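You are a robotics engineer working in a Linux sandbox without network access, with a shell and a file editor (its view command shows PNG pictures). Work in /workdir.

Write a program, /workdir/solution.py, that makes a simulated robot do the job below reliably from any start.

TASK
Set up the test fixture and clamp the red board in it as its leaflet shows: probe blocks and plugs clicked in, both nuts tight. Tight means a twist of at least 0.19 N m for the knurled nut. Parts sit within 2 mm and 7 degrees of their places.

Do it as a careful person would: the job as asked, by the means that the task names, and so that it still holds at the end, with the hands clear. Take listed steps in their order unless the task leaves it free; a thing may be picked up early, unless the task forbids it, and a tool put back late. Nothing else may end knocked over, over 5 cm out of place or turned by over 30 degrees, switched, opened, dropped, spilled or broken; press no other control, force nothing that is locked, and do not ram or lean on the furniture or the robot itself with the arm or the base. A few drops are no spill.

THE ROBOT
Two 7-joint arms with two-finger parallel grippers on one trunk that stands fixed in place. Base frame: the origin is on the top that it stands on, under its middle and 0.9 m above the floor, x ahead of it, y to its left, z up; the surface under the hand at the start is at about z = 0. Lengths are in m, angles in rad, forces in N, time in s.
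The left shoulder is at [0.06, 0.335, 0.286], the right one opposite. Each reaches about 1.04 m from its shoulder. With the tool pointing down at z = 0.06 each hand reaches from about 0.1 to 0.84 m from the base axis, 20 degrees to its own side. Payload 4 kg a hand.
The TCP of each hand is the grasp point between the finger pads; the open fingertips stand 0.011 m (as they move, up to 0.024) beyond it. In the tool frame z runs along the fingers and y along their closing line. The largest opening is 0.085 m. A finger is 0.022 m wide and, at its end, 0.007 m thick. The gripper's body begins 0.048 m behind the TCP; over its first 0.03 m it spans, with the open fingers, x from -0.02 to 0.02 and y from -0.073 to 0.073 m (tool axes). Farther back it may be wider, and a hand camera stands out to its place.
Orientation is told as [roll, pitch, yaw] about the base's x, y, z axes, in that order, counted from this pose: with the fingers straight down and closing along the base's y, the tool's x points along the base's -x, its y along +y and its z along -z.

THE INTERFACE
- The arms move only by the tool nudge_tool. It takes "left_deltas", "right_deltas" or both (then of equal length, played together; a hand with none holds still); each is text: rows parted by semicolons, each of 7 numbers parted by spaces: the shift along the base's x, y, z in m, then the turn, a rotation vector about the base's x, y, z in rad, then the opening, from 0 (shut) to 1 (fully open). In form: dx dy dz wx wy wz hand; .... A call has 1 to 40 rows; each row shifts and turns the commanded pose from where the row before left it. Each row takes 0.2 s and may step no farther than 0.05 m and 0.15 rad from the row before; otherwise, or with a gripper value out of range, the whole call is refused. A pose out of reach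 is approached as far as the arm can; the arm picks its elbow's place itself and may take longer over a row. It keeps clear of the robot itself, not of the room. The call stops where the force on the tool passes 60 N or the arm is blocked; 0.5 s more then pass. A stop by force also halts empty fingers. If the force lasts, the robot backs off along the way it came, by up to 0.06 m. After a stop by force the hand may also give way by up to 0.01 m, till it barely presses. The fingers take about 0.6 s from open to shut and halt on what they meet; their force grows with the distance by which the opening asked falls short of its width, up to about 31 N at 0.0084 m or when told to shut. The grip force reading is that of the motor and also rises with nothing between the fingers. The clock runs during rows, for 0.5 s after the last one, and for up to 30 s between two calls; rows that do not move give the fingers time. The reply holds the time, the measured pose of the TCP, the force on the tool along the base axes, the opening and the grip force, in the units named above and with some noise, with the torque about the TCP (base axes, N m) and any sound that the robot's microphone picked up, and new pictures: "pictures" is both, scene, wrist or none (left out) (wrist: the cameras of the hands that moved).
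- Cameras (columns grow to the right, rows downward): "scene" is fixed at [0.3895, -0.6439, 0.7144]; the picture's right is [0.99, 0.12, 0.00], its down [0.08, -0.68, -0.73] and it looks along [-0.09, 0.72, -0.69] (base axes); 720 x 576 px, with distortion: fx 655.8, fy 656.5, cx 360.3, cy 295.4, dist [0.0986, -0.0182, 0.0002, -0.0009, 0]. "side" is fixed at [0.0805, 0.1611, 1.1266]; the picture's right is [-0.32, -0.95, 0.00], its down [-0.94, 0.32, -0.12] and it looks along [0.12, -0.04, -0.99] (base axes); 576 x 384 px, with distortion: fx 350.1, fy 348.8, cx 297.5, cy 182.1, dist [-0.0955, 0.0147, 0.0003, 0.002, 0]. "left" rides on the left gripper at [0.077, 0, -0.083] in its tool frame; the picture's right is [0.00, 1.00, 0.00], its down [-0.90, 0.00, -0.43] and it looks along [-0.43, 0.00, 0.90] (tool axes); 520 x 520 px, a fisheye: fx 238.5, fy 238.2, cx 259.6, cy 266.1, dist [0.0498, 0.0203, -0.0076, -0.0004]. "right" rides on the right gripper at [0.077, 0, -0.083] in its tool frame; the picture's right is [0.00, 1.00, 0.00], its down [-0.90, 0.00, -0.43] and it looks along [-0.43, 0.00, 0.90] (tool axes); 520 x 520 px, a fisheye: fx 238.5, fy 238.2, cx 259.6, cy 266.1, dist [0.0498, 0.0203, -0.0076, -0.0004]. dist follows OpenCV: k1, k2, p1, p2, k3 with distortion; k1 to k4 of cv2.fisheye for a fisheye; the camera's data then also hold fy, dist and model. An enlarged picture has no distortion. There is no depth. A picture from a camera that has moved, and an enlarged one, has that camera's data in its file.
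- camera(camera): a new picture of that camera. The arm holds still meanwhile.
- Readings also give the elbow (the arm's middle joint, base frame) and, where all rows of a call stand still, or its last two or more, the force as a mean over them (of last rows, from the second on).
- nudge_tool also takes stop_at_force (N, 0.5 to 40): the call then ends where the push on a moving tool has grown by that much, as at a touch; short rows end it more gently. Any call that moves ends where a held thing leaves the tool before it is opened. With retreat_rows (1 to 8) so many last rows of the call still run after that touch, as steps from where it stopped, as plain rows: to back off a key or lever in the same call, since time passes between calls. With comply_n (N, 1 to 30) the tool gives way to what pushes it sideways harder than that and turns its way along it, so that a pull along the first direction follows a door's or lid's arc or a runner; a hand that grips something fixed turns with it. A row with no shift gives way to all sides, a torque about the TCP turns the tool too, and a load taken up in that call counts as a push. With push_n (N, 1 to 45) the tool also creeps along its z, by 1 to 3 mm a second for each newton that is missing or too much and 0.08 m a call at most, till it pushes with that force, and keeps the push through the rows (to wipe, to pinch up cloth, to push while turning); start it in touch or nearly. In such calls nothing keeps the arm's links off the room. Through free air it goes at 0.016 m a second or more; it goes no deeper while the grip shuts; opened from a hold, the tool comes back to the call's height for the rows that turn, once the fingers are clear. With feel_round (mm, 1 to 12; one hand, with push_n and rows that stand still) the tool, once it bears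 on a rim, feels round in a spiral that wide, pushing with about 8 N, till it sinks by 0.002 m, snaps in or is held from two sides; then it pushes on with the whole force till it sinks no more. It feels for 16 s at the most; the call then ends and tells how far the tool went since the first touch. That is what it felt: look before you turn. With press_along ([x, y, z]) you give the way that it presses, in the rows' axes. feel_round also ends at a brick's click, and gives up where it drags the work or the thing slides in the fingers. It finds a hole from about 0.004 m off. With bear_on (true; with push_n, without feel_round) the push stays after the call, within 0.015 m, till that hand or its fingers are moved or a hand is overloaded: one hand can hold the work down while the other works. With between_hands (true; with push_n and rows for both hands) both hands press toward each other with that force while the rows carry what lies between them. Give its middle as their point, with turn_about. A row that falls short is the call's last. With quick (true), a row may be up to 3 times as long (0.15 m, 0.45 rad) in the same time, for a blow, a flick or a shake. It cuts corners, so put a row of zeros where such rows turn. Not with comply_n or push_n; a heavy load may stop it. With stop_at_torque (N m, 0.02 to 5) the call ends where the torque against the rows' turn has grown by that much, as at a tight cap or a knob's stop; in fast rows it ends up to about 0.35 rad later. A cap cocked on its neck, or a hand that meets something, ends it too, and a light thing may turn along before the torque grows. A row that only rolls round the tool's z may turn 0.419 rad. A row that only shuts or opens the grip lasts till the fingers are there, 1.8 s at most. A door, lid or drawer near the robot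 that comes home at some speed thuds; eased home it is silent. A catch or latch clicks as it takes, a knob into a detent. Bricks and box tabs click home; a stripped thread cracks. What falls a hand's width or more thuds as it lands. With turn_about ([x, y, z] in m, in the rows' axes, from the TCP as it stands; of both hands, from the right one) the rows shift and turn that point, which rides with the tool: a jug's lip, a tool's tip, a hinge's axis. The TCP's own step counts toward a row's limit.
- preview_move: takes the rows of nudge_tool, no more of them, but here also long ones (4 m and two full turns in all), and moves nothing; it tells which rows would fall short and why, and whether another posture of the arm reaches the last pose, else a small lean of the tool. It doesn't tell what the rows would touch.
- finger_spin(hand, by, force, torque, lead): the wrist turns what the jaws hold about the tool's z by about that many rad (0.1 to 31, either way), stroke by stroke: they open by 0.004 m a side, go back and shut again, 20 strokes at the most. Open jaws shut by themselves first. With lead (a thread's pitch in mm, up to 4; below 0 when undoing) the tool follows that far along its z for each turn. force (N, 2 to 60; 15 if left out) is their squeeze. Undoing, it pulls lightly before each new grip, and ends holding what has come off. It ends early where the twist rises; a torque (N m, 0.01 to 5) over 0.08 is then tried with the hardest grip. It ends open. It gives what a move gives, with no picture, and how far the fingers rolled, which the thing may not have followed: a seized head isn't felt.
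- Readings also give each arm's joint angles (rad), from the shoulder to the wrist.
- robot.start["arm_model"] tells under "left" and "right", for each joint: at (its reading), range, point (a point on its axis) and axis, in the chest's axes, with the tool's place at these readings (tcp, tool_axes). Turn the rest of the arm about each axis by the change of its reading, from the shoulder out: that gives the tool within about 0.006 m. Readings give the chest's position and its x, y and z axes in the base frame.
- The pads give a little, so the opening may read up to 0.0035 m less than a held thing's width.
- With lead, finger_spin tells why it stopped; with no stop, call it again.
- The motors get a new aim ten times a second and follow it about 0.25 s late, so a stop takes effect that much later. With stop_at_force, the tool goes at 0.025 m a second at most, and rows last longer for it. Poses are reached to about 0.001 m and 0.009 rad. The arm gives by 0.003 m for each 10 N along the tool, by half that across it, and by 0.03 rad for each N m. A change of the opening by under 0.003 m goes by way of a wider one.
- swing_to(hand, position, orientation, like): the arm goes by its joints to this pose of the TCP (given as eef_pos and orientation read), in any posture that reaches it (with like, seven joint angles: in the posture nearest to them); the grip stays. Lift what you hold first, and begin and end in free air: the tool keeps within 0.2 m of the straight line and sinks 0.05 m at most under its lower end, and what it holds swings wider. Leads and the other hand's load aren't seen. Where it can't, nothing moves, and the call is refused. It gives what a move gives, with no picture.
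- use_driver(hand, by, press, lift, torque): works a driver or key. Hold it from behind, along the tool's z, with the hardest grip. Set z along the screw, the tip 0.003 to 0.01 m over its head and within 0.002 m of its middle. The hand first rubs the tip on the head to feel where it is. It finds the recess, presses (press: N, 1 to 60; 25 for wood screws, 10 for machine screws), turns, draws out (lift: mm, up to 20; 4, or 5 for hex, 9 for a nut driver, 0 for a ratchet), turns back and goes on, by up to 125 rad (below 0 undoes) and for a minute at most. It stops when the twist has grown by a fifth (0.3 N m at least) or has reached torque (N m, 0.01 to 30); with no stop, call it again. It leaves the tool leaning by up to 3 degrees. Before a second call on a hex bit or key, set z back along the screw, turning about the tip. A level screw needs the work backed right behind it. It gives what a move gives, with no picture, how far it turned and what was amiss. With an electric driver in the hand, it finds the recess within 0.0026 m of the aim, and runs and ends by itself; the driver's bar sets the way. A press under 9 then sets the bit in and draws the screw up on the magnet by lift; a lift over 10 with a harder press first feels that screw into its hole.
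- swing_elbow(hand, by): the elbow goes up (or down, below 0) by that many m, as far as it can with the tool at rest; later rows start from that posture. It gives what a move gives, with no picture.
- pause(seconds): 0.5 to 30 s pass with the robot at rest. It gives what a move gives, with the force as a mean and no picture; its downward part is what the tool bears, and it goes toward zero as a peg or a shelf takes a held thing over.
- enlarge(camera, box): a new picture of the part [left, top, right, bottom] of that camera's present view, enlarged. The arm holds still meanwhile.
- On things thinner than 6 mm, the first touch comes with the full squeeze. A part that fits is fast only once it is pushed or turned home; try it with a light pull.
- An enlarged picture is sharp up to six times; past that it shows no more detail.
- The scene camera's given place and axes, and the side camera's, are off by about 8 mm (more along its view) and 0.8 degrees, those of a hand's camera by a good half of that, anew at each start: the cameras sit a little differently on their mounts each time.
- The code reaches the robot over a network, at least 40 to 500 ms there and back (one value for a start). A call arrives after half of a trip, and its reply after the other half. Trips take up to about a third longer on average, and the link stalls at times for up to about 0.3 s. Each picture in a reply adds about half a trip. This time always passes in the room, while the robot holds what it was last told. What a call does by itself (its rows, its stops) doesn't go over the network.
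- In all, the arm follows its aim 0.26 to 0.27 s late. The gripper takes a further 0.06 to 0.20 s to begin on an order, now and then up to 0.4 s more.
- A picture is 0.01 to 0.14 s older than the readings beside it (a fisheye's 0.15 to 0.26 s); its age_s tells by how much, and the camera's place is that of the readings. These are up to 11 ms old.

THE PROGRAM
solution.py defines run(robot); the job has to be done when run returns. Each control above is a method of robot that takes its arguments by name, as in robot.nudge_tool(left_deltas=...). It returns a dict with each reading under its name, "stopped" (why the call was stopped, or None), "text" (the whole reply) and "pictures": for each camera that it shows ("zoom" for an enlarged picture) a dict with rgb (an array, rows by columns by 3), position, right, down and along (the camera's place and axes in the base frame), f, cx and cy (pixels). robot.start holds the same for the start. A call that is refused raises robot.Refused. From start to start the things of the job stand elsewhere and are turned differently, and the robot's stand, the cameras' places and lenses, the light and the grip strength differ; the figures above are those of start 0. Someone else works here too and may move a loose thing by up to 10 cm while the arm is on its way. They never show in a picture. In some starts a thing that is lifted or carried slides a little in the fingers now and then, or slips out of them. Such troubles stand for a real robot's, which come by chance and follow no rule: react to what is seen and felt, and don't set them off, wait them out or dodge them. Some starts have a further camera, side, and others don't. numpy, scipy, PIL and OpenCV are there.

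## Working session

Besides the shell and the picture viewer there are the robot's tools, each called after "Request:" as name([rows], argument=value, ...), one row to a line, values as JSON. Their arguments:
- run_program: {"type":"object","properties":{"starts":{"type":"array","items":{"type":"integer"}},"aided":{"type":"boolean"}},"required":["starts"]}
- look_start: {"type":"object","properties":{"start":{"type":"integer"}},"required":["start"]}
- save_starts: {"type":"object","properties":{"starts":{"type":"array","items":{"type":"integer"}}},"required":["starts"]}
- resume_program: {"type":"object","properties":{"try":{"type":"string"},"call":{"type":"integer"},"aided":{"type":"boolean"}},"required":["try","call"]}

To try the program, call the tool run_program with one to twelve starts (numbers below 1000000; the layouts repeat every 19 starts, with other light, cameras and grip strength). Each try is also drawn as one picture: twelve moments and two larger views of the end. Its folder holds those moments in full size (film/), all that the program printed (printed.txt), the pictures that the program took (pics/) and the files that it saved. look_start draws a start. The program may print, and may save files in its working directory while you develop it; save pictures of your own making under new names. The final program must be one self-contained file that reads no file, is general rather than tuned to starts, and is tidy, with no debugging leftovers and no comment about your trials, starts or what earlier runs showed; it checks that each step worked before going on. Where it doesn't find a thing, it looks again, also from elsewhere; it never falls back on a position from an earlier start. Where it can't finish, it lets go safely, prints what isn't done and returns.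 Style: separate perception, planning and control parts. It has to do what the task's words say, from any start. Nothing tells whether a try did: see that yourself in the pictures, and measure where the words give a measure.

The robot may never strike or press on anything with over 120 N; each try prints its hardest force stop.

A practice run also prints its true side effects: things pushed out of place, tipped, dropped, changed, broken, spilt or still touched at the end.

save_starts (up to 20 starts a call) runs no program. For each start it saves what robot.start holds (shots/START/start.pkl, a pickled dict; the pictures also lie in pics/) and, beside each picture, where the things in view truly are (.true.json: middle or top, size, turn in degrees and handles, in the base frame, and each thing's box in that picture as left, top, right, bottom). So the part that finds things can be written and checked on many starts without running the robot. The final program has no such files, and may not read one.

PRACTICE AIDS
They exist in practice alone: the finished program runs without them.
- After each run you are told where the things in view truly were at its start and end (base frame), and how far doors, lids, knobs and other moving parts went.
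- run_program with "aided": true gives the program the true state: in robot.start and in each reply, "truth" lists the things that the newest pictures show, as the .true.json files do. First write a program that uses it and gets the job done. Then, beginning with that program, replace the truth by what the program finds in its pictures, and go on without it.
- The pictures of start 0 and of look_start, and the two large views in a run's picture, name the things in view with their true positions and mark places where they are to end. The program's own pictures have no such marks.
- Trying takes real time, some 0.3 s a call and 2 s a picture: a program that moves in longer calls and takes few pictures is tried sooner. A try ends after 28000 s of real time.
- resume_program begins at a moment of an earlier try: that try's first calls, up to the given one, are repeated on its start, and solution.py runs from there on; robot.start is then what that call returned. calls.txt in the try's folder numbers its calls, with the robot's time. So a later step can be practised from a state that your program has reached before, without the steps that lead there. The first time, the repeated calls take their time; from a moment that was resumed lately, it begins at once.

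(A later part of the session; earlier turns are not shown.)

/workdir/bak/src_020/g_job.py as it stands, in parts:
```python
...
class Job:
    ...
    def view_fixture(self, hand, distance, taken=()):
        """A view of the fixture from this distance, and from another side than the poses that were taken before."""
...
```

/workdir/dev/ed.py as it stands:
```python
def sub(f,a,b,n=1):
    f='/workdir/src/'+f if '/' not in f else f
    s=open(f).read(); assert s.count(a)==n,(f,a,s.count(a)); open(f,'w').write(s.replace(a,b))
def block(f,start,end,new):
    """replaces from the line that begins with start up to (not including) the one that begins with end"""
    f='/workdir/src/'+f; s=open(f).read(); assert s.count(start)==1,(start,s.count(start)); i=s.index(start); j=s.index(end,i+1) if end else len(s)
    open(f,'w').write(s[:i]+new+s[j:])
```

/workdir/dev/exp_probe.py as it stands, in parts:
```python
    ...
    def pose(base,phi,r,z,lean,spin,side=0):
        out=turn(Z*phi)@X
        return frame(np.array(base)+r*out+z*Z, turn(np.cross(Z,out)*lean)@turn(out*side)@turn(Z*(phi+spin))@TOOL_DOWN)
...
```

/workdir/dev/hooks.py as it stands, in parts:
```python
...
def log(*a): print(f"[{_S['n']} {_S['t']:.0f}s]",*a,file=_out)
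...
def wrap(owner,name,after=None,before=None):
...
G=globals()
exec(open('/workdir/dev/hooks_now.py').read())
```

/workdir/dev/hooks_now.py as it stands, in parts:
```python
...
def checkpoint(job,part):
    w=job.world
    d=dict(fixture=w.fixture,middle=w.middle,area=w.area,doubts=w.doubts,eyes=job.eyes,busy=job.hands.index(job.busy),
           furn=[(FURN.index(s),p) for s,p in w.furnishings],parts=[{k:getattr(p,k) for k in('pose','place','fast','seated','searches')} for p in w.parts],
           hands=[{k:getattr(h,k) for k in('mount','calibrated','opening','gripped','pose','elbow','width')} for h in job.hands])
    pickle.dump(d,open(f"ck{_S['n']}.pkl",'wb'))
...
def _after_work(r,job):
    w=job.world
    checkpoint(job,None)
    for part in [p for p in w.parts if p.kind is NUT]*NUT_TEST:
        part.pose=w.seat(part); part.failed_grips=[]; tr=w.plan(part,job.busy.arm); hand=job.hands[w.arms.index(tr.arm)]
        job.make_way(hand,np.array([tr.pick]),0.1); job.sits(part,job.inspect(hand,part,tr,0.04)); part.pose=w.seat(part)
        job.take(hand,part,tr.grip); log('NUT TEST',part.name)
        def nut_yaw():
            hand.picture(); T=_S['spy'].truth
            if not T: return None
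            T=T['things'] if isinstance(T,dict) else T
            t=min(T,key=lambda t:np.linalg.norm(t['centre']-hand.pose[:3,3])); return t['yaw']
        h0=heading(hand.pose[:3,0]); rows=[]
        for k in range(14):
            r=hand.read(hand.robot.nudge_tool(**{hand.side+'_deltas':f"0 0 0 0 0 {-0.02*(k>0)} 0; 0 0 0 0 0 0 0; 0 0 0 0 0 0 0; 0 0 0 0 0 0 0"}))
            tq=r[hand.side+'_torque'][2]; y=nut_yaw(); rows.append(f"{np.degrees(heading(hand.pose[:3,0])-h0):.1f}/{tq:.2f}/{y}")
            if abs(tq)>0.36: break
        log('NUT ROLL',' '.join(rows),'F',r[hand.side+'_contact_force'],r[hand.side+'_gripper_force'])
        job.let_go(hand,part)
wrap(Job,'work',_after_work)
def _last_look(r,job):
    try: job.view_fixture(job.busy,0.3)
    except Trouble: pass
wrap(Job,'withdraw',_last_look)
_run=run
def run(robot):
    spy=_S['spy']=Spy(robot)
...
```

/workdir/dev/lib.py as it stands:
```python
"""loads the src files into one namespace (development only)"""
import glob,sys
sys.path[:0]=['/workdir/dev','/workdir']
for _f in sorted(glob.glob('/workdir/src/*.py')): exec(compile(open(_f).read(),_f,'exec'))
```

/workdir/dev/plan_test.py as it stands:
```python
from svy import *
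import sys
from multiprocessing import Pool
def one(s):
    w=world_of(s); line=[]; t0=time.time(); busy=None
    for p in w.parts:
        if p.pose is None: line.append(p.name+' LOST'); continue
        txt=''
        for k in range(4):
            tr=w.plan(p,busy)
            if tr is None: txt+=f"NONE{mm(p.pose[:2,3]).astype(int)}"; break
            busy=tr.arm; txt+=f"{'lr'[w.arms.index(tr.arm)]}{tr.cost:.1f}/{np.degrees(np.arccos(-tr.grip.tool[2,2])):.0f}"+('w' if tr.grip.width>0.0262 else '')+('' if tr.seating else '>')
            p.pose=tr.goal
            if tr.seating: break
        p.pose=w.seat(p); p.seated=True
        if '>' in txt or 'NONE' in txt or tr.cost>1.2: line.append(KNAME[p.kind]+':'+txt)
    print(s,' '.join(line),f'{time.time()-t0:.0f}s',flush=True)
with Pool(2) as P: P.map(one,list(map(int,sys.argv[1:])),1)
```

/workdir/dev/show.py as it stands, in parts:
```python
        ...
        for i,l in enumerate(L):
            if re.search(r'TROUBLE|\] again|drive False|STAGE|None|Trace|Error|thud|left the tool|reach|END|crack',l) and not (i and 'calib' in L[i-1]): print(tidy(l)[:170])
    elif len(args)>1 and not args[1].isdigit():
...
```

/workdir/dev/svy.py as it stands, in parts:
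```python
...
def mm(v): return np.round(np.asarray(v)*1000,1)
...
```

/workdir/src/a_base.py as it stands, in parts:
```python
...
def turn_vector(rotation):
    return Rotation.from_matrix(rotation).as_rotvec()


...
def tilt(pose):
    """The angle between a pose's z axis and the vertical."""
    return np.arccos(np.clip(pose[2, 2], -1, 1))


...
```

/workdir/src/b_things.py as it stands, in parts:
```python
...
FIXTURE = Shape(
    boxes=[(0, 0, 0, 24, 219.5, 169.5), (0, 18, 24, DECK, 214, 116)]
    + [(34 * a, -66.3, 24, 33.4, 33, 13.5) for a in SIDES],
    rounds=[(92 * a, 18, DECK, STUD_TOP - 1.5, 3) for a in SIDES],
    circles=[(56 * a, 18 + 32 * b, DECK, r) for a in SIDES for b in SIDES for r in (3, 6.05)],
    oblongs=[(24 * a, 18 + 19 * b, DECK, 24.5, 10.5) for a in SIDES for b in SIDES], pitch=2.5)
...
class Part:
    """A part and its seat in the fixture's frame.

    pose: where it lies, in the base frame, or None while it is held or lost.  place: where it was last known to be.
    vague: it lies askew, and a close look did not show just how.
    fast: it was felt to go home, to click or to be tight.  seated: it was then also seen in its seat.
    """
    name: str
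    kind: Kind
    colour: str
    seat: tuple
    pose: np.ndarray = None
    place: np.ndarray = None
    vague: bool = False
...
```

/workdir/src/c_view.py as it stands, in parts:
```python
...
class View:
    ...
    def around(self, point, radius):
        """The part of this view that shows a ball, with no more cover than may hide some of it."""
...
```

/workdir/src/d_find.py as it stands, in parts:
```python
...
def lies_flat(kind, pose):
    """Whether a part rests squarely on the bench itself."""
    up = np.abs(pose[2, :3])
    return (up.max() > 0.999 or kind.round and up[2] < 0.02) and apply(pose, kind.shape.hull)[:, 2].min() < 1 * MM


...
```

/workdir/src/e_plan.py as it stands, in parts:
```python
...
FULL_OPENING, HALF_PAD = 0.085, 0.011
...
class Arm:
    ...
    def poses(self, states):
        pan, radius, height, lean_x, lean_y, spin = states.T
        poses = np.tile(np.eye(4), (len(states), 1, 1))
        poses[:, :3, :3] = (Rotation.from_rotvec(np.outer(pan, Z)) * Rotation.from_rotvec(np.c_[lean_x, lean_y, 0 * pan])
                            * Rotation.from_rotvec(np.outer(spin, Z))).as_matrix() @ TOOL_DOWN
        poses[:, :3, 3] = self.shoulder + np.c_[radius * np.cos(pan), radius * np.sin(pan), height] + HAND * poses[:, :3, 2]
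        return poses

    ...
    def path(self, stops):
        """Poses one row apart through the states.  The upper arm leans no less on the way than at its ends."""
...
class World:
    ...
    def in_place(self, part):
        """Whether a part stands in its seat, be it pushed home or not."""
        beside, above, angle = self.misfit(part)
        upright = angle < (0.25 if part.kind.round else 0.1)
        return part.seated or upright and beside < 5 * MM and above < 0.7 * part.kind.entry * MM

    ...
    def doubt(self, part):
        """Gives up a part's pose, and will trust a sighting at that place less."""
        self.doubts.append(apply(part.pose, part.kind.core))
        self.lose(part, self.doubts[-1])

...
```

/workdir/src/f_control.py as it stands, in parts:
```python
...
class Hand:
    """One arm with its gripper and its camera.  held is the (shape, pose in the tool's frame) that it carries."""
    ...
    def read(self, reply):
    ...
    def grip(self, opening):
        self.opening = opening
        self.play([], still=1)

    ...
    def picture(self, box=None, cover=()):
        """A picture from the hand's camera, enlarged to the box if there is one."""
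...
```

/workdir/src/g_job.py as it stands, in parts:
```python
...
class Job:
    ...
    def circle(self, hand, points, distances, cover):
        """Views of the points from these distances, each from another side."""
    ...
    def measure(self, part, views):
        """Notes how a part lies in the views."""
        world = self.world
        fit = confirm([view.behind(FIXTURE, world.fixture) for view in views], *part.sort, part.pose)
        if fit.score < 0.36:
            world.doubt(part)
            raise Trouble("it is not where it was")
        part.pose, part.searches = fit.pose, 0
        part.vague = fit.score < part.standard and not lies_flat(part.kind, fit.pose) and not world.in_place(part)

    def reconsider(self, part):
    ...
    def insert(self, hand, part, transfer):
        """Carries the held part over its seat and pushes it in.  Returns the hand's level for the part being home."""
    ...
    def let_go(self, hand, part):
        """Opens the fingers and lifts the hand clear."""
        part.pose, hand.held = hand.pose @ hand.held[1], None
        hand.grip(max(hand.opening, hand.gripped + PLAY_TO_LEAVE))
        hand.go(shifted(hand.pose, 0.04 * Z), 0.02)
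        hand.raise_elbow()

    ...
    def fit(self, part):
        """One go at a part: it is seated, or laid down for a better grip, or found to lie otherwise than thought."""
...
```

View /workdir/dev/a.png

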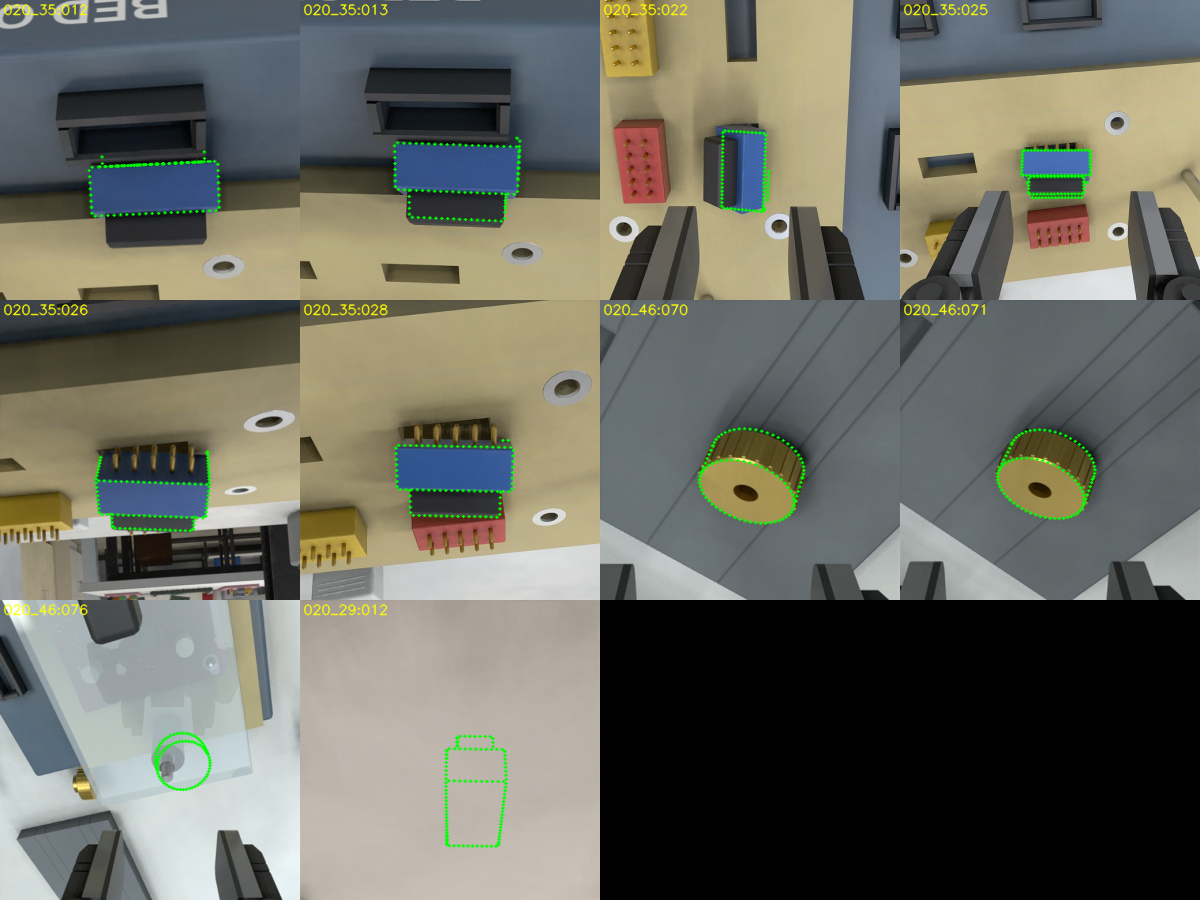

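```bash
cd /workdir && cat > /tmp/e3.py <<'EOF'
import sys; sys.path.insert(0,'/workdir/dev')
from ed import *
f='g_job.py'
sub(f,'''        part.vague = fit.score < part.standard and not lies_flat(part.kind, fit.pose) and not world.in_place(part)
''','''        unclear = fit.score < part.standard or tilt(fit.pose) > 0.3
        part.vague = unclear and not lies_flat(part.kind, fit.pose) and not world.in_place(part)
''')
sub('b_things.py','''    vague: it lies askew, and a close look did not show just how.
''','''    vague: it lies on something else, so askew or so hard to make out that its pose is in doubt.
''')
h='/workdir/dev/hooks_now.py'
s=open(h).read()
a=s.index("        def nut_yaw():"); b=s.index("        job.let_go(hand,part)\nwrap(Job,'work'")
s=s[:a]+'''        def nut_yaw():
            hand.picture(); T=_S['spy'].truth
            if not T: return None
            T=T['things'] if isinstance(T,dict) else T
            t=min(T,key=lambda t:np.linalg.norm(t['centre']-hand.pose[:3,3])); return t['yaw'],[t['yaw'] for t in T if 'fixture' in t['name']]
        rows=[f"start {nut_yaw()}"]
        for tq in (0.3,0.3,0.4,0.5,0.6,0.75):
            r=hand.read(hand.robot.finger_spin(hand=hand.side,by=3,lead=1,torque=tq)); hand.opening=hand.width
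            rows.append(f"{tq}: {nut_yaw()} {'asked' if 'torque asked' in r['text'] else 'NOT'}")
            if 'crack' in r['text'] or 'torque asked' not in r['text']: break
        log('NUT ROLL',' '.join(rows))
'''+s[b:]
s=s.replace("""    try: job.view_fixture(job.busy,0.3)""","""    try: job.circle(job.busy,around(FIXTURE,job.world.fixture,0.01),[0.3],[])""")
s=s.replace("('mount','calibrated','opening'","('mount','opening'").replace("('pose','place','fast'","('pose','place','vague','fast'")
s=s.replace("_run=run\n",'''DROPS=0.5
_play=Hand.play; _dropped=set(); _rng=[]
wrap(Job,'fit',None,lambda job,part:_S.update(part=part))
def _drop_play(hand,poses,still=0,**options):
    part=_S.get('part')
    if not _rng: _rng.append(np.random.default_rng(int(abs(hand.lens.rgb.sum()))))
    if DROPS and hand.held and len(poses)>6 and not options and part not in _dropped:
        _dropped.add(part)
        if _rng[0].random()<DROPS:
            k=int(_rng[0].integers(2,min(len(poses)-2,36))); rows=[]
            for j,(a,b) in enumerate(zip([hand.pose,*poses],poses[:k+3])):
                rows.append(" ".join(f"{v:.5f}" for v in (*(b-a)[:3,3],*turn_vector(b[:3,:3]@a[:3,:3].T),0 if j<k else (hand.gripped+0.012)/FULL_OPENING)))
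            log('DROP',part.name,k,len(poses),mm(poses[k][:3,3]))
            hand.read(hand.robot.nudge_tool(**{hand.side+'_deltas':'; '.join(rows)})); hand.grip(0); return False
    return _play(hand,poses,still,**options)
Hand.play=_drop_play
_run=run
''')
open(h,'w').write(s)
sub('/workdir/dev/show.py',"r'TROUBLE|","r'TROUBLE|DROP|")
EOF
python3 /tmp/e3.py && ./build.sh dev && cd dev && OMP_NUM_THREADS=1 timeout 560 python3 plan_test.py 8 16 10 15 18 6 && cp -r ../src ../bak/src_021
```

```text
16 block:l2.0/36w nut:r0.3/18>r0.1/0 15s
8 block:l3.3/45w>l0.2/0 post:l1.6/45 27s
15 nut:l0.3/18>r0.1/0 nut:r0.3/18>r0.1/0 plug:r1.6/27 18s
10 block:l1.9/27w board:l1.4/27 plug:r1.3/18w>l0.6/9 33s
6 pin:l2.5/45 10s
18 board:l1.7/27w>l0.8/18 nut:l0.2/9>r1.3/0 plug:l1.8/18w 36s
```

Request:
run_program(starts=[48,54,21,24], aided=true)

```text
start 48: the program ran to its end; ended at 1303 s after 1107 calls; force stops 0; side effects: none; picture: runs/021_start48/film.png
truly, at the start (base frame, m): test fixture middle [0.328, 0.454, 0.047], turned -90.0 degrees; locating pin middle [0.1, 0.571, 0.016], turned -128.0 degrees; support post middle [0.115, 0.531, 0.012], turned 159.0 degrees; stop sleeve middle [0.466, 0.647, 0.02], turned 95.0 degrees; locating pin middle [0.05, 0.685, 0.016], turned -166.0 degrees; support post middle [0.39, 0.771, 0.012], turned -133.0 degrees; stop sleeve middle [0.013, 0.564, 0.02], turned -29.0 degrees; sensor board middle [0.16, 0.192, 0.02], turned 79.0 degrees; pressure plate middle [0.324, 0.193, 0.026], turned -85.0 degrees; probe block middle [0.077, 0.745, 0.012], turned 162.0 degrees; probe block middle [0.443, 0.698, 0.012], turned -158.0 degrees; probe block middle [0.168, 0.428, 0.012], turned 156.0 degrees;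 probe block middle [-0.004, 0.614, 0.012], turned -115.0 degrees; knurled nut middle [0.403, 0.602, 0.008], turned -19.0 degrees; knurled nut middle [0.195, 0.757, 0.008], turned -50.0 degrees; coding plug middle [0.149, 0.306, 0.016], turned -93.0 degrees
truly, at the end (base frame, m): test fixture middle [0.328, 0.454, 0.047], turned -90.0 degrees; locating pin middle [0.314, 0.51, 0.043], turned -168.0 degrees; support post middle [0.379, 0.51, 0.048], turned 19.0 degrees; stop sleeve middle [0.466, 0.647, 0.02], turned 95.0 degrees; locating pin middle [0.378, 0.397, 0.043], turned 120.0 degrees; support post middle [0.314, 0.397, 0.039], turned 169.0 degrees; stop sleeve middle [0.013, 0.564, 0.02], turned -29.0 degrees; sensor board middle [0.16, 0.192, 0.02], turned 79.0 degrees; pressure plate middle [0.324, 0.193, 0.026], turned -85.0 degrees; probe block middle [0.365, 0.478, 0.04], turned 90.0 degrees; probe block middle [0.365, 0.43, 0.04], turned 90.0 degrees; probe block middle [0.327, 0.478, 0.04], turned 90.0 degrees; probe block middle [0.327, 0.43, 0.04], turned -90.0 degrees; knurled nut middle [0.403, 0.602, 0.008], turned -19.0 degrees; knurled nut middle [0.195, 0.757, 0.008], turned -50.0 degrees; coding plug middle [0.149, 0.306, 0.016], turned -93.0 degrees
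Stopped (red board: it was not found).
Not done: red board, left stop sleeve, right stop sleeve, pressure plate, left knurled nut, right knurled nut, purple plug, white plug.

start 54: the program ran to its end; ended at 2337 s after 1061 calls; force stops 0; side effects: none; picture: runs/021_start54/film.png
truly, at the start (base frame, m): test fixture middle [0.29, 0.192, 0.047], turned 92.0 degrees; locating pin middle [0.451, 0.263, 0.016], turned 33.0 degrees; support post middle [0.297, 0.335, 0.012], turned -74.0 degrees; stop sleeve middle [0.219, 0.367, 0.02], turned 95.0 degrees; locating pin middle [0.54, 0.511, 0.016], turned 129.0 degrees; support post middle [0.401, 0.345, 0.012], turned 104.0 degrees; stop sleeve middle [0.371, 0.58, 0.02], turned 123.0 degrees; sensor board middle [0.15, -0.128, 0.02], turned 89.0 degrees; pressure plate middle [0.497, -0.077, 0.026], turned -15.0 degrees; probe block middle [0.428, 0.307, 0.012], turned 139.0 degrees; probe block middle [0.133, 0.445, 0.012], turned 172.0 degrees; probe block middle [0.445, 0.142, 0.012], turned 34.0 degrees; probe block middle [0.585, 0.511, 0.012], turned 38.0 degrees; knurled nut middle [0.202, 0.428, 0.008], turned 4.0 degrees; knurled nut middle [0.359, 0.396, 0.021], turned 134.0 degrees; coding plug middle [0.466, 0.094, 0.016], turned 96.0 degrees
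truly, at the end (base frame, m): test fixture middle [0.29, 0.192, 0.047], turned 92.0 degrees; locating pin middle [0.238, 0.246, 0.043], turned -118.0 degrees; support post middle [0.157, 0.059, 0.006], turned -31.0 degrees; stop sleeve middle [0.213, 0.364, 0.02], turned 104.0 degrees; locating pin middle [0.306, 0.137, 0.043], turned -168.0 degrees; support post middle [0.242, 0.134, 0.039], turned 120.0 degrees; stop sleeve middle [0.371, 0.58, 0.02], turned 123.0 degrees; sensor board middle [0.15, -0.128, 0.02], turned 89.0 degrees; pressure plate middle [0.497, -0.077, 0.026], turned -15.0 degrees; probe block middle [0.254, 0.166, 0.04], turned 93.0 degrees; probe block middle [0.252, 0.214, 0.04], turned 92.0 degrees; probe block middle [0.292, 0.168, 0.04], turned 92.0 degrees; probe block middle [0.29, 0.216, 0.04], turned -88.0 degrees; knurled nut middle [0.202, 0.428, 0.008], turned 4.0 degrees; knurled nut middle [0.359, 0.396, 0.021], turned 134.0 degrees; coding plug middle [0.466, 0.094, 0.016], turned 96.0 degrees
Stopped (front support post: the fingers met something).
Not done: front support post, red board, left stop sleeve, right stop sleeve, pressure plate, left knurled nut, right knurled nut, purple plug, white plug.

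start 21: the program ran to its end; ended at 2079 s after 909 calls; force stops 0; side effects: none; picture: runs/021_start21/film.png
truly, at the start (base frame, m): test fixture middle [0.362, 0.13, 0.047], turned -90.0 degrees; locating pin middle [0.504, 0.161, 0.016], turned 56.0 degrees; support post middle [0.118, 0.378, 0.012], turned -153.0 degrees; stop sleeve middle [0.178, 0.349, 0.02], turned -22.0 degrees; locating pin middle [0.379, 0.486, 0.016], turned 55.0 degrees; support post middle [0.118, 0.228, 0.012], turned -49.0 degrees; stop sleeve middle [0.519, 0.355, 0.02], turned 39.0 degrees; sensor board middle [0.148, 0.034, 0.007], turned 173.0 degrees; pressure plate middle [0.587, -0.19, 0.026], turned -177.0 degrees; probe block middle [0.505, 0.245, 0.012], turned 163.0 degrees; probe block middle [0.115, 0.178, 0.012], turned -50.0 degrees; probe block middle [0.515, 0.302, 0.012], turned 127.0 degrees; probe block middle [0.158, 0.262, 0.012], turned 90.0 degrees; knurled nut middle [0.449, 0.462, 0.008], turned -169.0 degrees; knurled nut middle [0.169, 0.167, 0.008], turned -41.0 degrees; coding plug middle [0.159, -0.045, 0.016], turned -163.0 degrees
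truly, at the end (base frame, m): test fixture middle [0.362, 0.13, 0.047], turned -90.0 degrees; locating pin middle [0.412, 0.074, 0.043], turned -56.0 degrees; support post middle [0.348, 0.074, 0.039], turned -131.0 degrees; stop sleeve middle [0.38, 0.038, 0.056], turned -50.0 degrees; locating pin middle [0.348, 0.186, 0.043], turned -34.0 degrees; stop sleeve middle [0.38, 0.222, 0.056], turned 20.0 degrees; sensor board middle [0.38, 0.13, 0.061], turned -90.0 degrees; pressure plate middle [0.38, 0.129, 0.081], turned -90.0 degrees; probe block middle [0.4, 0.153, 0.043], turned 89.0 degrees; probe block middle [0.361, 0.154, 0.04], turned 90.0 degrees; probe block middle [0.361, 0.106, 0.04], turned 90.0 degrees; knurled nut middle [0.38, 0.038, 0.094], turned -22.0 degrees; knurled nut middle [0.38, 0.222, 0.091], turned 89.0 degrees; coding plug middle [0.296, 0.164, 0.044], turned 90.0 degrees; loopback plug middle [0.296, 0.096, 0.044], turned -90.0 degrees; clear parts box middle [0.41, -0.43, 0.06], turned -90.0 degrees
Done: the board is clamped in the fixture.

start 24: the program ran to its end; ended at 903 s after 396 calls; force stops 0; side effects: none; picture: runs/021_start24/film.png
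truly, at the start (base frame, m): test fixture middle [0.362, 0.23, 0.047], turned -90.0 degrees; locating pin middle [0.241, 0.267, 0.016], turned -58.0 degrees; support post middle [0.533, 0.18, 0.012], turned -172.0 degrees; stop sleeve middle [0.194, 0.301, 0.02], turned -37.0 degrees; locating pin middle [0.237, 0.347, 0.016], turned 103.0 degrees; support post middle [0.192, 0.588, 0.012], turned 79.0 degrees; stop sleeve middle [0.502, 0.222, 0.02], turned -176.0 degrees; sensor board middle [0.281, 0.002, 0.02], turned -95.0 degrees; pressure plate middle [0.455, -0.035, 0.026], turned -58.0 degrees; probe block middle [0.504, 0.322, 0.012], turned -132.0 degrees; probe block middle [0.175, 0.358, 0.012], turned -34.0 degrees; probe block middle [0.174, 0.123, 0.012], turned 137.0 degrees; probe block middle [0.546, 0.52, 0.012], turned 105.0 degrees; knurled nut middle [0.286, 0.569, 0.008], turned -169.0 degrees; knurled nut middle [0.247, 0.221, 0.008], turned -159.0 degrees; coding plug middle [0.07, 0.133, 0.016], turned -93.0 degrees
truly, at the end (base frame, m): test fixture middle [0.362, 0.23, 0.047], turned -90.0 degrees; locating pin middle [0.241, 0.267, 0.016], turned -58.0 degrees; support post middle [0.533, 0.18, 0.012], turned -172.0 degrees; stop sleeve middle [0.194, 0.301, 0.02], turned -37.0 degrees; locating pin middle [0.237, 0.347, 0.016], turned 103.0 degrees; support post middle [0.192, 0.588, 0.012], turned 79.0 degrees; stop sleeve middle [0.502, 0.222, 0.02], turned -176.0 degrees; sensor board middle [0.281, 0.002, 0.02], turned -95.0 degrees; pressure plate middle [0.455, -0.035, 0.026], turned -58.0 degrees; probe block middle [0.399, 0.254, 0.04], turned -90.0 degrees; probe block middle [0.399, 0.206, 0.04], turned -90.0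 degrees; probe block middle [0.159, 0.415, 0.008], turned -1.0 degrees; probe block middle [0.546, 0.52, 0.012], turned 105.0 degrees; knurled nut middle [0.286, 0.569, 0.008], turned -169.0 degrees; knurled nut middle [0.247, 0.221, 0.008], turned -159.0 degrees; coding plug middle [0.07, 0.133, 0.016], turned -93.0 degrees
Stopped (blue probe block: there is no clear route for the left hand).
Not done: blue probe block, orange probe block, front locating pin, back locating pin, back support post, front support post, red board, left stop sleeve, right stop sleeve, pressure plate, left knurled nut, right knurled nut, purple plug, white plug.
```

```bash
cd /workdir; python3 dev/show.py 021_start21 'DROP|TROUBLE|SEATED|again|drive|NUT|STAGE|pop' | cut -c1-170
```

```text
== 021_start21
[98 148s] DROP red probe block 7 14 [449.5 188.7 135.]
[100 152s] TROUBLE the left hand was stopped on its way
[136 207s] r 5 push25 f3 [398.2 155.4 62.3] F [0.3, 0.4, 0.8] w 0.0301 went: [-0.003, 0.0021, -0.0027] | row 5 (right hand): SANK
[138 209s] drive True heights [11.5 3.3 0.4 -2.1] moved [-2.5 2.5 -13.4] [-0.3 -0.3 0]
[141 213s] SEATED red probe block
[154 238s] drive True heights [9.7 -0.4 -0.6] moved [0.1 0.2 -10.3] [0.5 0.1 0]
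[158 244s] SEATED yellow probe block
[172 269s] drive True heights [10.5 1.3 -0.6] moved [0.3 -0.2 -11.1] [-0.2 -0.1 0]
[175 273s] SEATED blue probe block
[190 305s] r 5 push25 f3 [363.1 106. 62.9] F [0.5, 0.3, 0.8] w 0.0301 went: [-0.0014, -0.001, -0.0081] | heard: snap | row 5 (right hand): SANK
[190 305s] drive True heights [11.4 7.7 -0.8] moved [-0.7 0.1 -12.2] [0 0.2 -0.2]
[193 308s] SEATED orange probe block
[201 330s] DROP front locating pin 10 14 [369. 202.6 170.]
[203 335s] TROUBLE the left hand was stopped on its way
[224 356s] TROUBLE it was not found
[281 460s] r 5 push10 f3 [358.1 165.8 63.] F [0.6, 0.2, 0.1] w 0.0114 went: [0.0002, -0.0041, -0.0049] | row 5 (right hand): SANK
[281 460s] drive True heights [7.7 5.3 0.3] moved [0 -3.3 -7.4] [0.3 0 -2.7]
[283 463s] again front locating pin
[292 481s] drive True heights [0.4 0.3 0.2] moved [-0.2 0.1 -0.2] [0. 0 0.]
[295 484s] SEATED front locating pin
[299 490s] TROUBLE it is not where it was
[316 517s] PLAN back locating pin L STAGE 0.09 lean 9 9 w 12.0 short 0 real 1078
[329 561s] again back locating pin
[334 572s] again back locating pin
[339 590s] TROUBLE there is no clear route for the left hand
[343 600s] TROUBLE there is no clear route for the left hand
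[357 631s] drive True heights [8. -2.8 -2.9] moved [0.1 0.1 -10.9] [0.4 0.3 0.1]
[360 636s] again back locating pin
[370 657s] drive True heights [-0.2 -0.4 -0.4] moved [0.5 0.4 -0.2] [0. 0 0.]
[374 663s] SEATED back locating pin
[389 692s] drive True heights [11.9 1.8 -0.2] moved [0 0.6 -12.1] [0 -0.1 0]
[392 695s] SEATED back support post
[401 715s] DROP front support post 4 37 [179.3 419.5 170.]
[403 719s] TROUBLE the left hand was stopped on its way
[423 740s] PLAN front support post L STAGE 1.54 lean 36 36 w 24.6 short 0 real 1394
[432 776s] TROUBLE there is no clear route for the left hand
[453 834s] r 5 push10 f3 [327.5 84.7 61.1] F [-0.6, 0.2, 0.5] w 0.0116 went: [-0.005, 0.0006, -0.0064] | row 5 (right hand): SANK
[453 834s] drive True heights [8. 4.9 -1.3] moved [-4.8 0.6 -9.3] [0.5 0.2 1.8]
[455 837s] again front support post
[464 852s] drive True heights [0.2 -0.2 -0.2] moved [0 0.3 -0.4] [0 -0.1 0]
[467 855s] SEATED front support post
[480 892s] drive True heights [10. 2.6 2.3] moved [-2.5 3.1 -7.7] [0.3 -0.1 -1.1]
[483 896s] again red board
[492 909s] drive True heights [1.4 1.3 1.3] moved [0.3 0.4 -0.1] [0.1 0.1 0.1]
[495 912s] again red board
[504 926s] drive True heights [2. 1.9 1.9] moved [0.2 0.7 -0.1] [0.2 0.1 0.1]
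[507 928s] again red board
[516 942s] drive True heights [2. 1.9 2.] moved [0.3 0.6 0] [0.1 0.1 0]
[519 945s] again red board
[528 959s] drive True heights [2. 1.9 1.9] moved [0.2 0.2 -0.1] [0.1 0.1 0.1]
[531 962s] again red board
[540 991s] drive True heights [2.2 2.1 2.] moved [1.3 0.1 -0.2] [0.4 -0.3 1.1]
[543 994s] again red board
[552 1022s] drive True heights [2.3 2.2 2.1] moved [1.7 0.7 -0.2] [0.3 0 -0.5]
[555 1026s] again red board
[564 1054s] drive True heights [2.3 2.1 1.9] moved [0.3 0.1 -0.4] [0.3 0.2 0.3]
[567 1057s] again red board
[576 1070s] drive True heights [1.9 1.8 1.7] moved [0.1 0.4 -0.2] [0.1 0.1 0]
[579 1073s] again red board
[588 1102s] drive True heights [2.4 2.3 2.2] moved [1.7 0.3 -0.2] [0.6 -0.1 -1.1]
[591 1105s] again red board
[600 1133s] drive True heights [2.5 2.4 2.3] moved [-3. 0.8 -0.2] [0.1 -0.1 0]
[603 1136s] again red board
[612 1165s] drive True heights [2.5 2.4 2.] moved [0.9 0 -0.5] [0.2 -0.3 1.1]
[615 1168s] SEATED red board
[629 1206s] l 5 push8 f3 [379.8 222.4 76.6] F [-0.3, 0.4, 1.2] w 0.0173 went: [-0.001, -0.0003, -0.0002] | row 5 (left hand): SANK
[629 1206s] drive True heights [61.6 50.3 -0.2] moved [-0.5 -0.3 -61.8] [0 -0.7 0.2]
[632 1209s] SEATED left stop sleeve
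[640 1226s] DROP right stop sleeve 5 12 [289.9 232.5 124.8]
[642 1232s] TROUBLE the right hand was stopped on its way
[677 1294s] l 5 push8 f3 [376.3 40.8 78.3] F [0.5, -0.5, 0.6] w 0.0175 went: [-0.001, 0.0001, -0.0004] | row 5 (left hand): SANK
[677 1294s] drive True heights [61.7 49.5 0] moved [-1. -0.3 -61.7] [-0.3 -1.3 -0.4]
[680 1297s] SEATED right stop sleeve
[683 1302s] TROUBLE there is no clear route for the left hand
[686 1315s] TROUBLE there is no clear route for the left hand
[701 1350s] r 5 push8 f3 [379.6 129.3 114.5] F [0.7, 0.2, -1.0] w 0.0179 went: [-0.0013, -0.0031, -0.017] | row 5 (right hand): SANK
[701 1350s] drive True heights [21.5 19. 2.] moved [-1.1 -2.7 -19.5] [3.1 -0.8 0.2]
[704 1352s] SEATED pressure plate
[718 1377s] drive True heights [13.9 5.2 5.2] moved [0.3 -0.2 -8.7] [0.1 0 0]
[726 1554s] SEATED left knurled nut
[740 1581s] drive True heights [13. 5.2 5.2] moved [0.3 -0.4 -7.8] [0. 0 0.]
[746 1722s] SEATED right knurled nut
[753 1735s] DROP purple plug 9 14 [280.2 106.4 135.]
[755 1740s] TROUBLE the left hand was stopped on its way
[776 1764s] TROUBLE it was not found
[813 1798s] PLAN purple plug R STAGE 0.85 lean 0 0 w 34.0 short 0 real 3515
[827 1857s] again purple plug
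[842 1901s] r 5 push25 f3 [280.7 164.4 67.2] F [0.6, -0.2, 0.4] w 0.0342 went: [0.0001, 0.0004, -0.006] | heard: snap | row 5 (right hand): SANK
[842 1901s] drive True heights [8.7 4.5 -1.5] moved [0.4 1.1 -10.2] [0.2 -1.3 -0.2]
[845 1904s] again purple plug
[849 1910s] SEATED purple plug
[863 1942s] l 5 push25 f3 [295.9 92. 67.5] F [-0.8, -0.3, 0.8] w 0.0148 went: [0.0003, -0.0003, -0.0053] | heard: snap | row 5 (left hand): SANK
[863 1942s] drive True heights [7.7 5.5 0.2] moved [0.4 -0.7 -7.5] [-0.2 0.1 0.1]
[866 1944s] again white plug
[870 1951s] SEATED white plug
[877 1966s] NUT TEST left knurled nut
[884 2000s] NUT ROLL start (91.0, [-90.0]) 0.3: (91.0, [-90.0]) asked 0.3: (90.0, [-90.0]) asked 0.4: (89.0, [-90.0]) NOT
[894 2018s] NUT TEST right knurled nut
[903 2069s] NUT ROLL start (80.0, [-90.0]) 0.3: (71.0, [-90.0]) asked 0.3: (66.0, [-90.0]) asked 0.4: (49.0, [-90.0]) asked 0.5: (-22.0, [-90.0]) NOT
```

```bash
cd /workdir && python3 dev/show.py 021_start21 120 142 | cut -c1-260; python3 dev/show.py 021_start21 874 905 | grep finger| cut -c1-330; cd dev; OMP_NUM_THREADS=1 python3 kept.py $(ls ../runs/021_start21/v00[1-7]*.pkl | grep -v fixture)
```

```text
== 021_start21
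[122 173s] NOTE red-block:0.5 n 1 lost []
[122 173s] PLAN red probe block R seat 0.54 lean 0 0 w 29.7 short 0 real 424
[127 182s] confirm v002 0.74 [0.9 -0.8 0] [0. 0 0.3] at [501.7 177.2 9.5] tilt 0 true[0.3 0.8 2.5] t180
[130 188s] took w 30.1 of 29.7 [0.6 0 -0.2]
[132 192s] fixture v003 0.8 366 [0.3 -0.1 0] [0 0 -0.]
[133 192s] held v004 0.67 98 [1.6 0.8 0] [0 -0.1 0] true[2.5 0.1 2.5] t180
[136 207s] r 5 push25 f3 [398.2 155.4 62.3] F [0.3, 0.4, 0.8] w 0.0301 went: [-0.003, 0.0021, -0.0027] | row 5 (right hand): SANK
[138 209s] r 6 {'stop_at_force': 3} [398.7 155.6 60.] F [0.2, -0.9, 1.7] w 0.0301 row 2 (right hand): the force on the tool changed by as much as was asked; the commanded pose now lies on the row's line, as far along as the tool got
[138 209s] drive True heights [11.5 3.3 0.4 -2.1] moved [-2.5 2.5 -13.4] [-0.3 -0.3 0]
[141 213s] fixture v005 0.93 133 [0 -0.2 0] [0. 0 0.]
[141 213s] seated? v006 0.68 80 [-0.5 1.6 0] [0 -0.2 0.1] true[-0.8 2.6 5.2] t180
[141 213s] SEATED red probe block
[141 213s] PLAN yellow probe block R seat 0.49 lean 9 9 w 15.8 short 0 real 490
[879 1978s] finger l 1 {'by': 3, 'lead': 1, 'torque': 0.3} [379.8 222.1 112.6] F [-0.4, -0.3, 0.8] w 0.0393 fingers rolled: 0.367 | strokes: 2 | stopped: the twist at the wrist rose to the torque asked for
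[881 1990s] finger l 1 {'by': 3, 'lead': 1, 'torque': 0.3} [379.9 222.1 112.4] F [0.0, -0.2, 0.3] w 0.0365 fingers rolled: 0.017 | strokes: 2 | stopped: the twist at the wrist rose to the torque asked for
[883 2000s] finger l 1 {'by': 3, 'lead': 1, 'torque': 0.4} [380.2 222. 112.8] F [0.3, -0.2, -1.3] w 0.037 fingers rolled: 3.002 | strokes: 2
[896 2034s] finger l 1 {'by': 3, 'lead': 1, 'torque': 0.3} [379.9 38.2 111.4] F [-0.5, 0.2, 1.1] w 0.0391 fingers rolled: 1.152 | strokes: 2 | stopped: the twist at the wrist rose to the torque asked for
[898 2046s] finger l 1 {'by': 3, 'lead': 1, 'torque': 0.3} [379.9 38.2 111.4] F [0.0, -0.9, 0.0] w 0.0362 fingers rolled: 0.035 | strokes: 2 | stopped: the twist at the wrist rose to the torque asked for
[900 2059s] finger l 1 {'by': 3, 'lead': 1, 'torque': 0.4} [379.9 38.3 111.3] F [0.6, 0.5, 0.6] w 0.0374 fingers rolled: 0.017 | strokes: 2 | stopped: the twist at the wrist rose to the torque asked for
[902 2069s] finger l 1 {'by': 3, 'lead': 1, 'torque': 0.5} [380.1 38.4 110.9] F [-0.1, 0.3, -0.1] w 0.0359 fingers rolled: 3.002 | strokes: 2
```

View /workdir/dev/a.png

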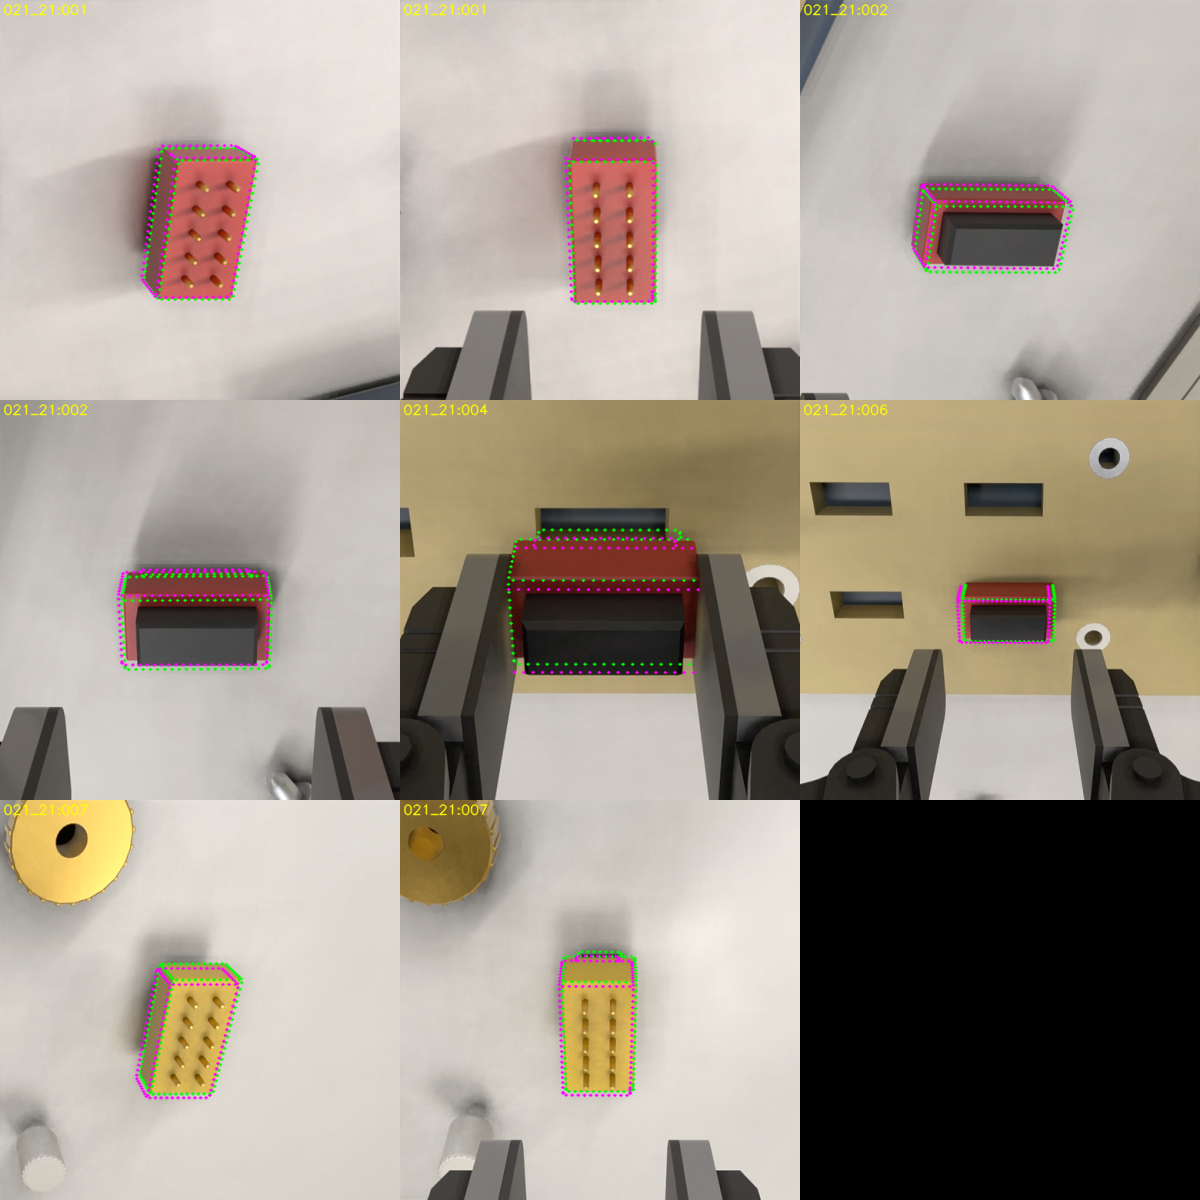

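```bash
cd /workdir && python3 dev/show.py 021_start48 'DROP|TROUBLE|SEATED|again|drive|NUT|STAGE|pop|NOTE' | cut -c1-150 | awk '!/was not found/ || c++<2' | awk '!/NOTE n 0/ || d++<2'; python3 dev/show.py 021_start24 'DROP|TROUBLE|SEATED|again|drive|NUT|PLAN|pop|NOTE|confirm' | cut -c1-150 | sed -n '8,40p'
```

```text
== 021_start48
[56 39s] TROUBLE there is no clear route for the left hand
[57 41s] TROUBLE there is no clear route for the left hand
[57 41s] NOTE n 15 lost ['red board']
[86 138s] DROP red probe block 6 16 [208.3 692.4 170.]
[88 142s] TROUBLE the left hand was stopped on its way
[108 157s] NOTE red-block:0.75 n 1 lost ['red board']
[121 179s] drive True heights [9.8 0.6 0.6] moved [-0.4 -0.1 -9.2] [-0.1 0.1 0]
[124 183s] SEATED red probe block
[137 204s] drive True heights [11. 0.8 -0.2] moved [-0.7 -0.1 -11.2] [-0.2 0 -0.1]
[141 210s] SEATED yellow probe block
[148 223s] DROP blue probe block 2 13 [176. 439.7 134.6]
[150 226s] TROUBLE the left hand was stopped on its way
[167 248s] NOTE blue-block:0.66 n 1 lost ['red board']
[181 278s] l 5 push25 f3 [334.2 477.7 62.9] F [0.8, 0.3, 1.0] w 0.0301 went: [-0.0026, -0.0008, -0.0079] | heard: snap | row 5 (left hand): SANK
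[181 278s] drive True heights [9.9 7.3 -0.6] moved [-2.4 -0.7 -10.5] [0.7 0 -0.2]
[184 281s] SEATED blue probe block
[197 305s] l 5 push25 f3 [326.9 433.6 63.4] F [1.3, 1.2, 2.1] w 0.0157 went: [0.0, -0.0023, -0.0078] | heard: snap | row 5 (left hand): SANK
[197 305s] drive True heights [10.8 7.2 -0.8] moved [0.6 -2.3 -11.6] [0.4 -0.1 -0.1]
[200 308s] SEATED orange probe block
[207 321s] DROP front locating pin 3 16 [124.3 574.3 134.2]
[209 324s] TROUBLE the left hand was stopped on its way
[233 345s] NOTE steel-pin:0.5 n 1 lost ['red board']
[233 345s] PLAN front locating pin L STAGE 0.41 lean 9 9 w 12.0 short 0 real 685
[246 384s] again front locating pin
[250 390s] again front locating pin
[263 412s] drive True heights [7.9 -1.6 -1.8] moved [0.1 0.1 -9.7] [-0.3 -0.3 0]
[265 415s] again front locating pin
[274 433s] drive True heights [-0.1 -0.1 -0.1] moved [0.1 0 0] [0. 0 0.]
[277 436s] SEATED front locating pin
[290 469s] l 5 push10 f3 [378.5 396. 63.8] F [0.5, 0.5, 1.5] w 0.0113 went: [0.0007, -0.0004, 0.0001] | row 5 (left hand): SANK
[290 469s] drive True heights [13. 2.7 1.1] moved [1.3 -0.5 -11.9] [0.6 0.2 0.4]
[293 472s] SEATED back locating pin
[300 485s] DROP back support post 15 26 [259.3 557.9 163.]
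[302 491s] TROUBLE the left hand was stopped on its way
[318 511s] NOTE white-post:0.67 n 1 lost ['red board']
[331 534s] drive True heights [12.1 0.8 -0.6] moved [0.5 0.1 -12.7] [0.1 -0.1 0]
[334 537s] SEATED back support post
[341 548s] DROP front support post 2 14 [395.1 750.2 135.]
[343 551s] TROUBLE the left hand was stopped on its way
[363 564s] NOTE white-post:0.46 n 1 lost ['red board']
[363 564s] PLAN front support post L STAGE 2.39 lean 27 63 w 12.0 short 0 real 1073
[375 594s] again front support post
[379 602s] again front support post
[393 628s] l 5 push10 f3 [313.3 394.3 64.3] F [-1.1, 0.9, 0.7] w 0.0117 went: [0.0002, -0.0009, 0.0001] | row 5 (left hand): SANK
[393 628s] drive True heights [12.2 2.7 1.2] moved [0 -0.9 -11.] [0.8 0.2 0.4]
[396 631s] SEATED front support post
[410 641s] TROUBLE there is no clear route for the left hand
[446 664s] NOTE n 0 lost ['red board']
[446 664s] TROUBLE it was not found
[454 680s] TROUBLE there is no clear route for the left hand
[497 714s] NOTE n 0 lost ['red board']
[497 714s] TROUBLE it was not found
[692 870s] TROUBLE there is no clear route for the left hand
[714 883s] NOTE red-board:0.52 n 1 lost []
[718 904s] TROUBLE it is not where it was
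[719 906s] TROUBLE there is no clear route for the left hand
[719 906s] TROUBLE there is no clear route for the left hand
[719 906s] TROUBLE there is no clear route for the left hand
[825 994s] TROUBLE there is no clear route for the left hand
[869 1032s] TROUBLE there is no clear route for the left hand
[945 1090s] TROUBLE there is no clear route for the left hand
[1001 1140s] TROUBLE there is no clear route for the left hand
[1010 1156s] TROUBLE there is no clear route for the left hand
[1052 1193s] NOTE red-board:0.4 n 1 lost []
[1053 1201s] TROUBLE there is no clear route for the left hand
[1053 1201s] PLAN red board L STAGE 1.62 lean 27 27 w 26.4 short 0 real 2601
[1053 1201s] TROUBLE there is no clear route for the left hand
[1053 1201s] TROUBLE there is no clear route for the left hand
[1060 1243s] TROUBLE it is not where it was
[1071 1256s] TROUBLE there is no clear route for the left hand
[113 189s] confirm v006 0.82 [-1.4 0.4 0] [0 0 -0.] at [173.1 359.5 9.5] tilt 0 true[1.9 -1.5 2.5] t0
[123 206s] drive True heights [10.8 -0.8 -1.] moved [0 1.4 -11.8] [0.5 -0.1 0.2]
[127 212s] SEATED yellow probe block
[127 212s] PLAN blue probe block R seat 0.23 lean 0 0 w 15.8 short 0 real 484
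[131 222s] confirm v011 0.81 [-0.1 -0.3 0] [0 0 0.1] at [173.7 123.4 9.5] tilt 0 true[0.3 -0.4 2.5] t0
[134 228s] DROP blue probe block 2 12 [174.3 124. 153.4]
[136 231s] TROUBLE the right hand was stopped on its way
[155 257s] NOTE blue-block:0.58 n 1 lost []
[155 257s] PLAN blue probe block R STAGE 0.79 lean 18 18 w 29.7 short 0 real 603
[160 299s] confirm v012 0.64 [0.4 0.6 0] [0 0 -0.] at [120.5 64.8 7.9] tilt 90 true[-0.5 -1.8 0.1] t90
[169 319s] again blue probe block
[169 319s] PLAN blue probe block L STAGE 1.96 lean 45 45 w 29.7 short 0 real 676
[174 336s] confirm v013 0.75 [0.7 0.4 -2.3] [2.2 -0.4 0.7] at [520.6 294. 8.] tilt 88 true[-0.6 1. 0] t90
[177 342s] TROUBLE there is no clear route for the left hand
[178 348s] TROUBLE the left hand was stopped on its way
[179 355s] TROUBLE the left hand was stopped on its way
[187 374s] PLAN blue probe block L STAGE 1.94 lean 43 45 w 29.7 short 0 real 754
[191 381s] confirm v014 0.76 [-0.9 0 -5.4] [-0.1 1.4 -0.7] at [159.2 414.7 8.] tilt 88 true[-0.2 1.3 0] t90
[191 381s] again blue probe block
[191 381s] PLAN blue probe block L STAGE 1.94 lean 43 45 w 29.7 short 0 real 767
[195 388s] confirm v015 0.75 [0.4 0.8 0.6] [0.1 -0.4 0.7] at [159.5 415.6 8.6] tilt 87 true[-0.5 0.4 -0.6] t90
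[198 394s] TROUBLE there is no clear route for the left hand
[199 403s] TROUBLE the left hand was stopped on its way
[200 408s] TROUBLE the left hand was stopped on its way
[208 427s] PLAN blue probe block L STAGE 1.95 lean 42 45 w 29.7 short 0 real 841
[212 434s] confirm v016 0.81 [1.1 -1.2 -4.7] [-0.4 -0.2 0] at [160.7 414. 7.9] tilt 88 true[0.3 1. 0.1] t90
[212 434s] again blue probe block
[212 434s] PLAN blue probe block L STAGE 1.94 lean 43 45 w 29.7 short 0 real 855
[216 442s] confirm v017 0.81 [0 -0.4 0.1] [-0.1 0.1 -0.2] at [160.7 413.6 8.] tilt 88 true[0.3 1.4 0] t90
[219 448s] TROUBLE there is no clear route for the left hand
[220 455s] TROUBLE the left hand was stopped on its way
[221 460s] TROUBLE the left hand was stopped on its way
[229 479s] PLAN blue probe block L STAGE 1.94 lean 43 45 w 29.7 short 0 real 925
```

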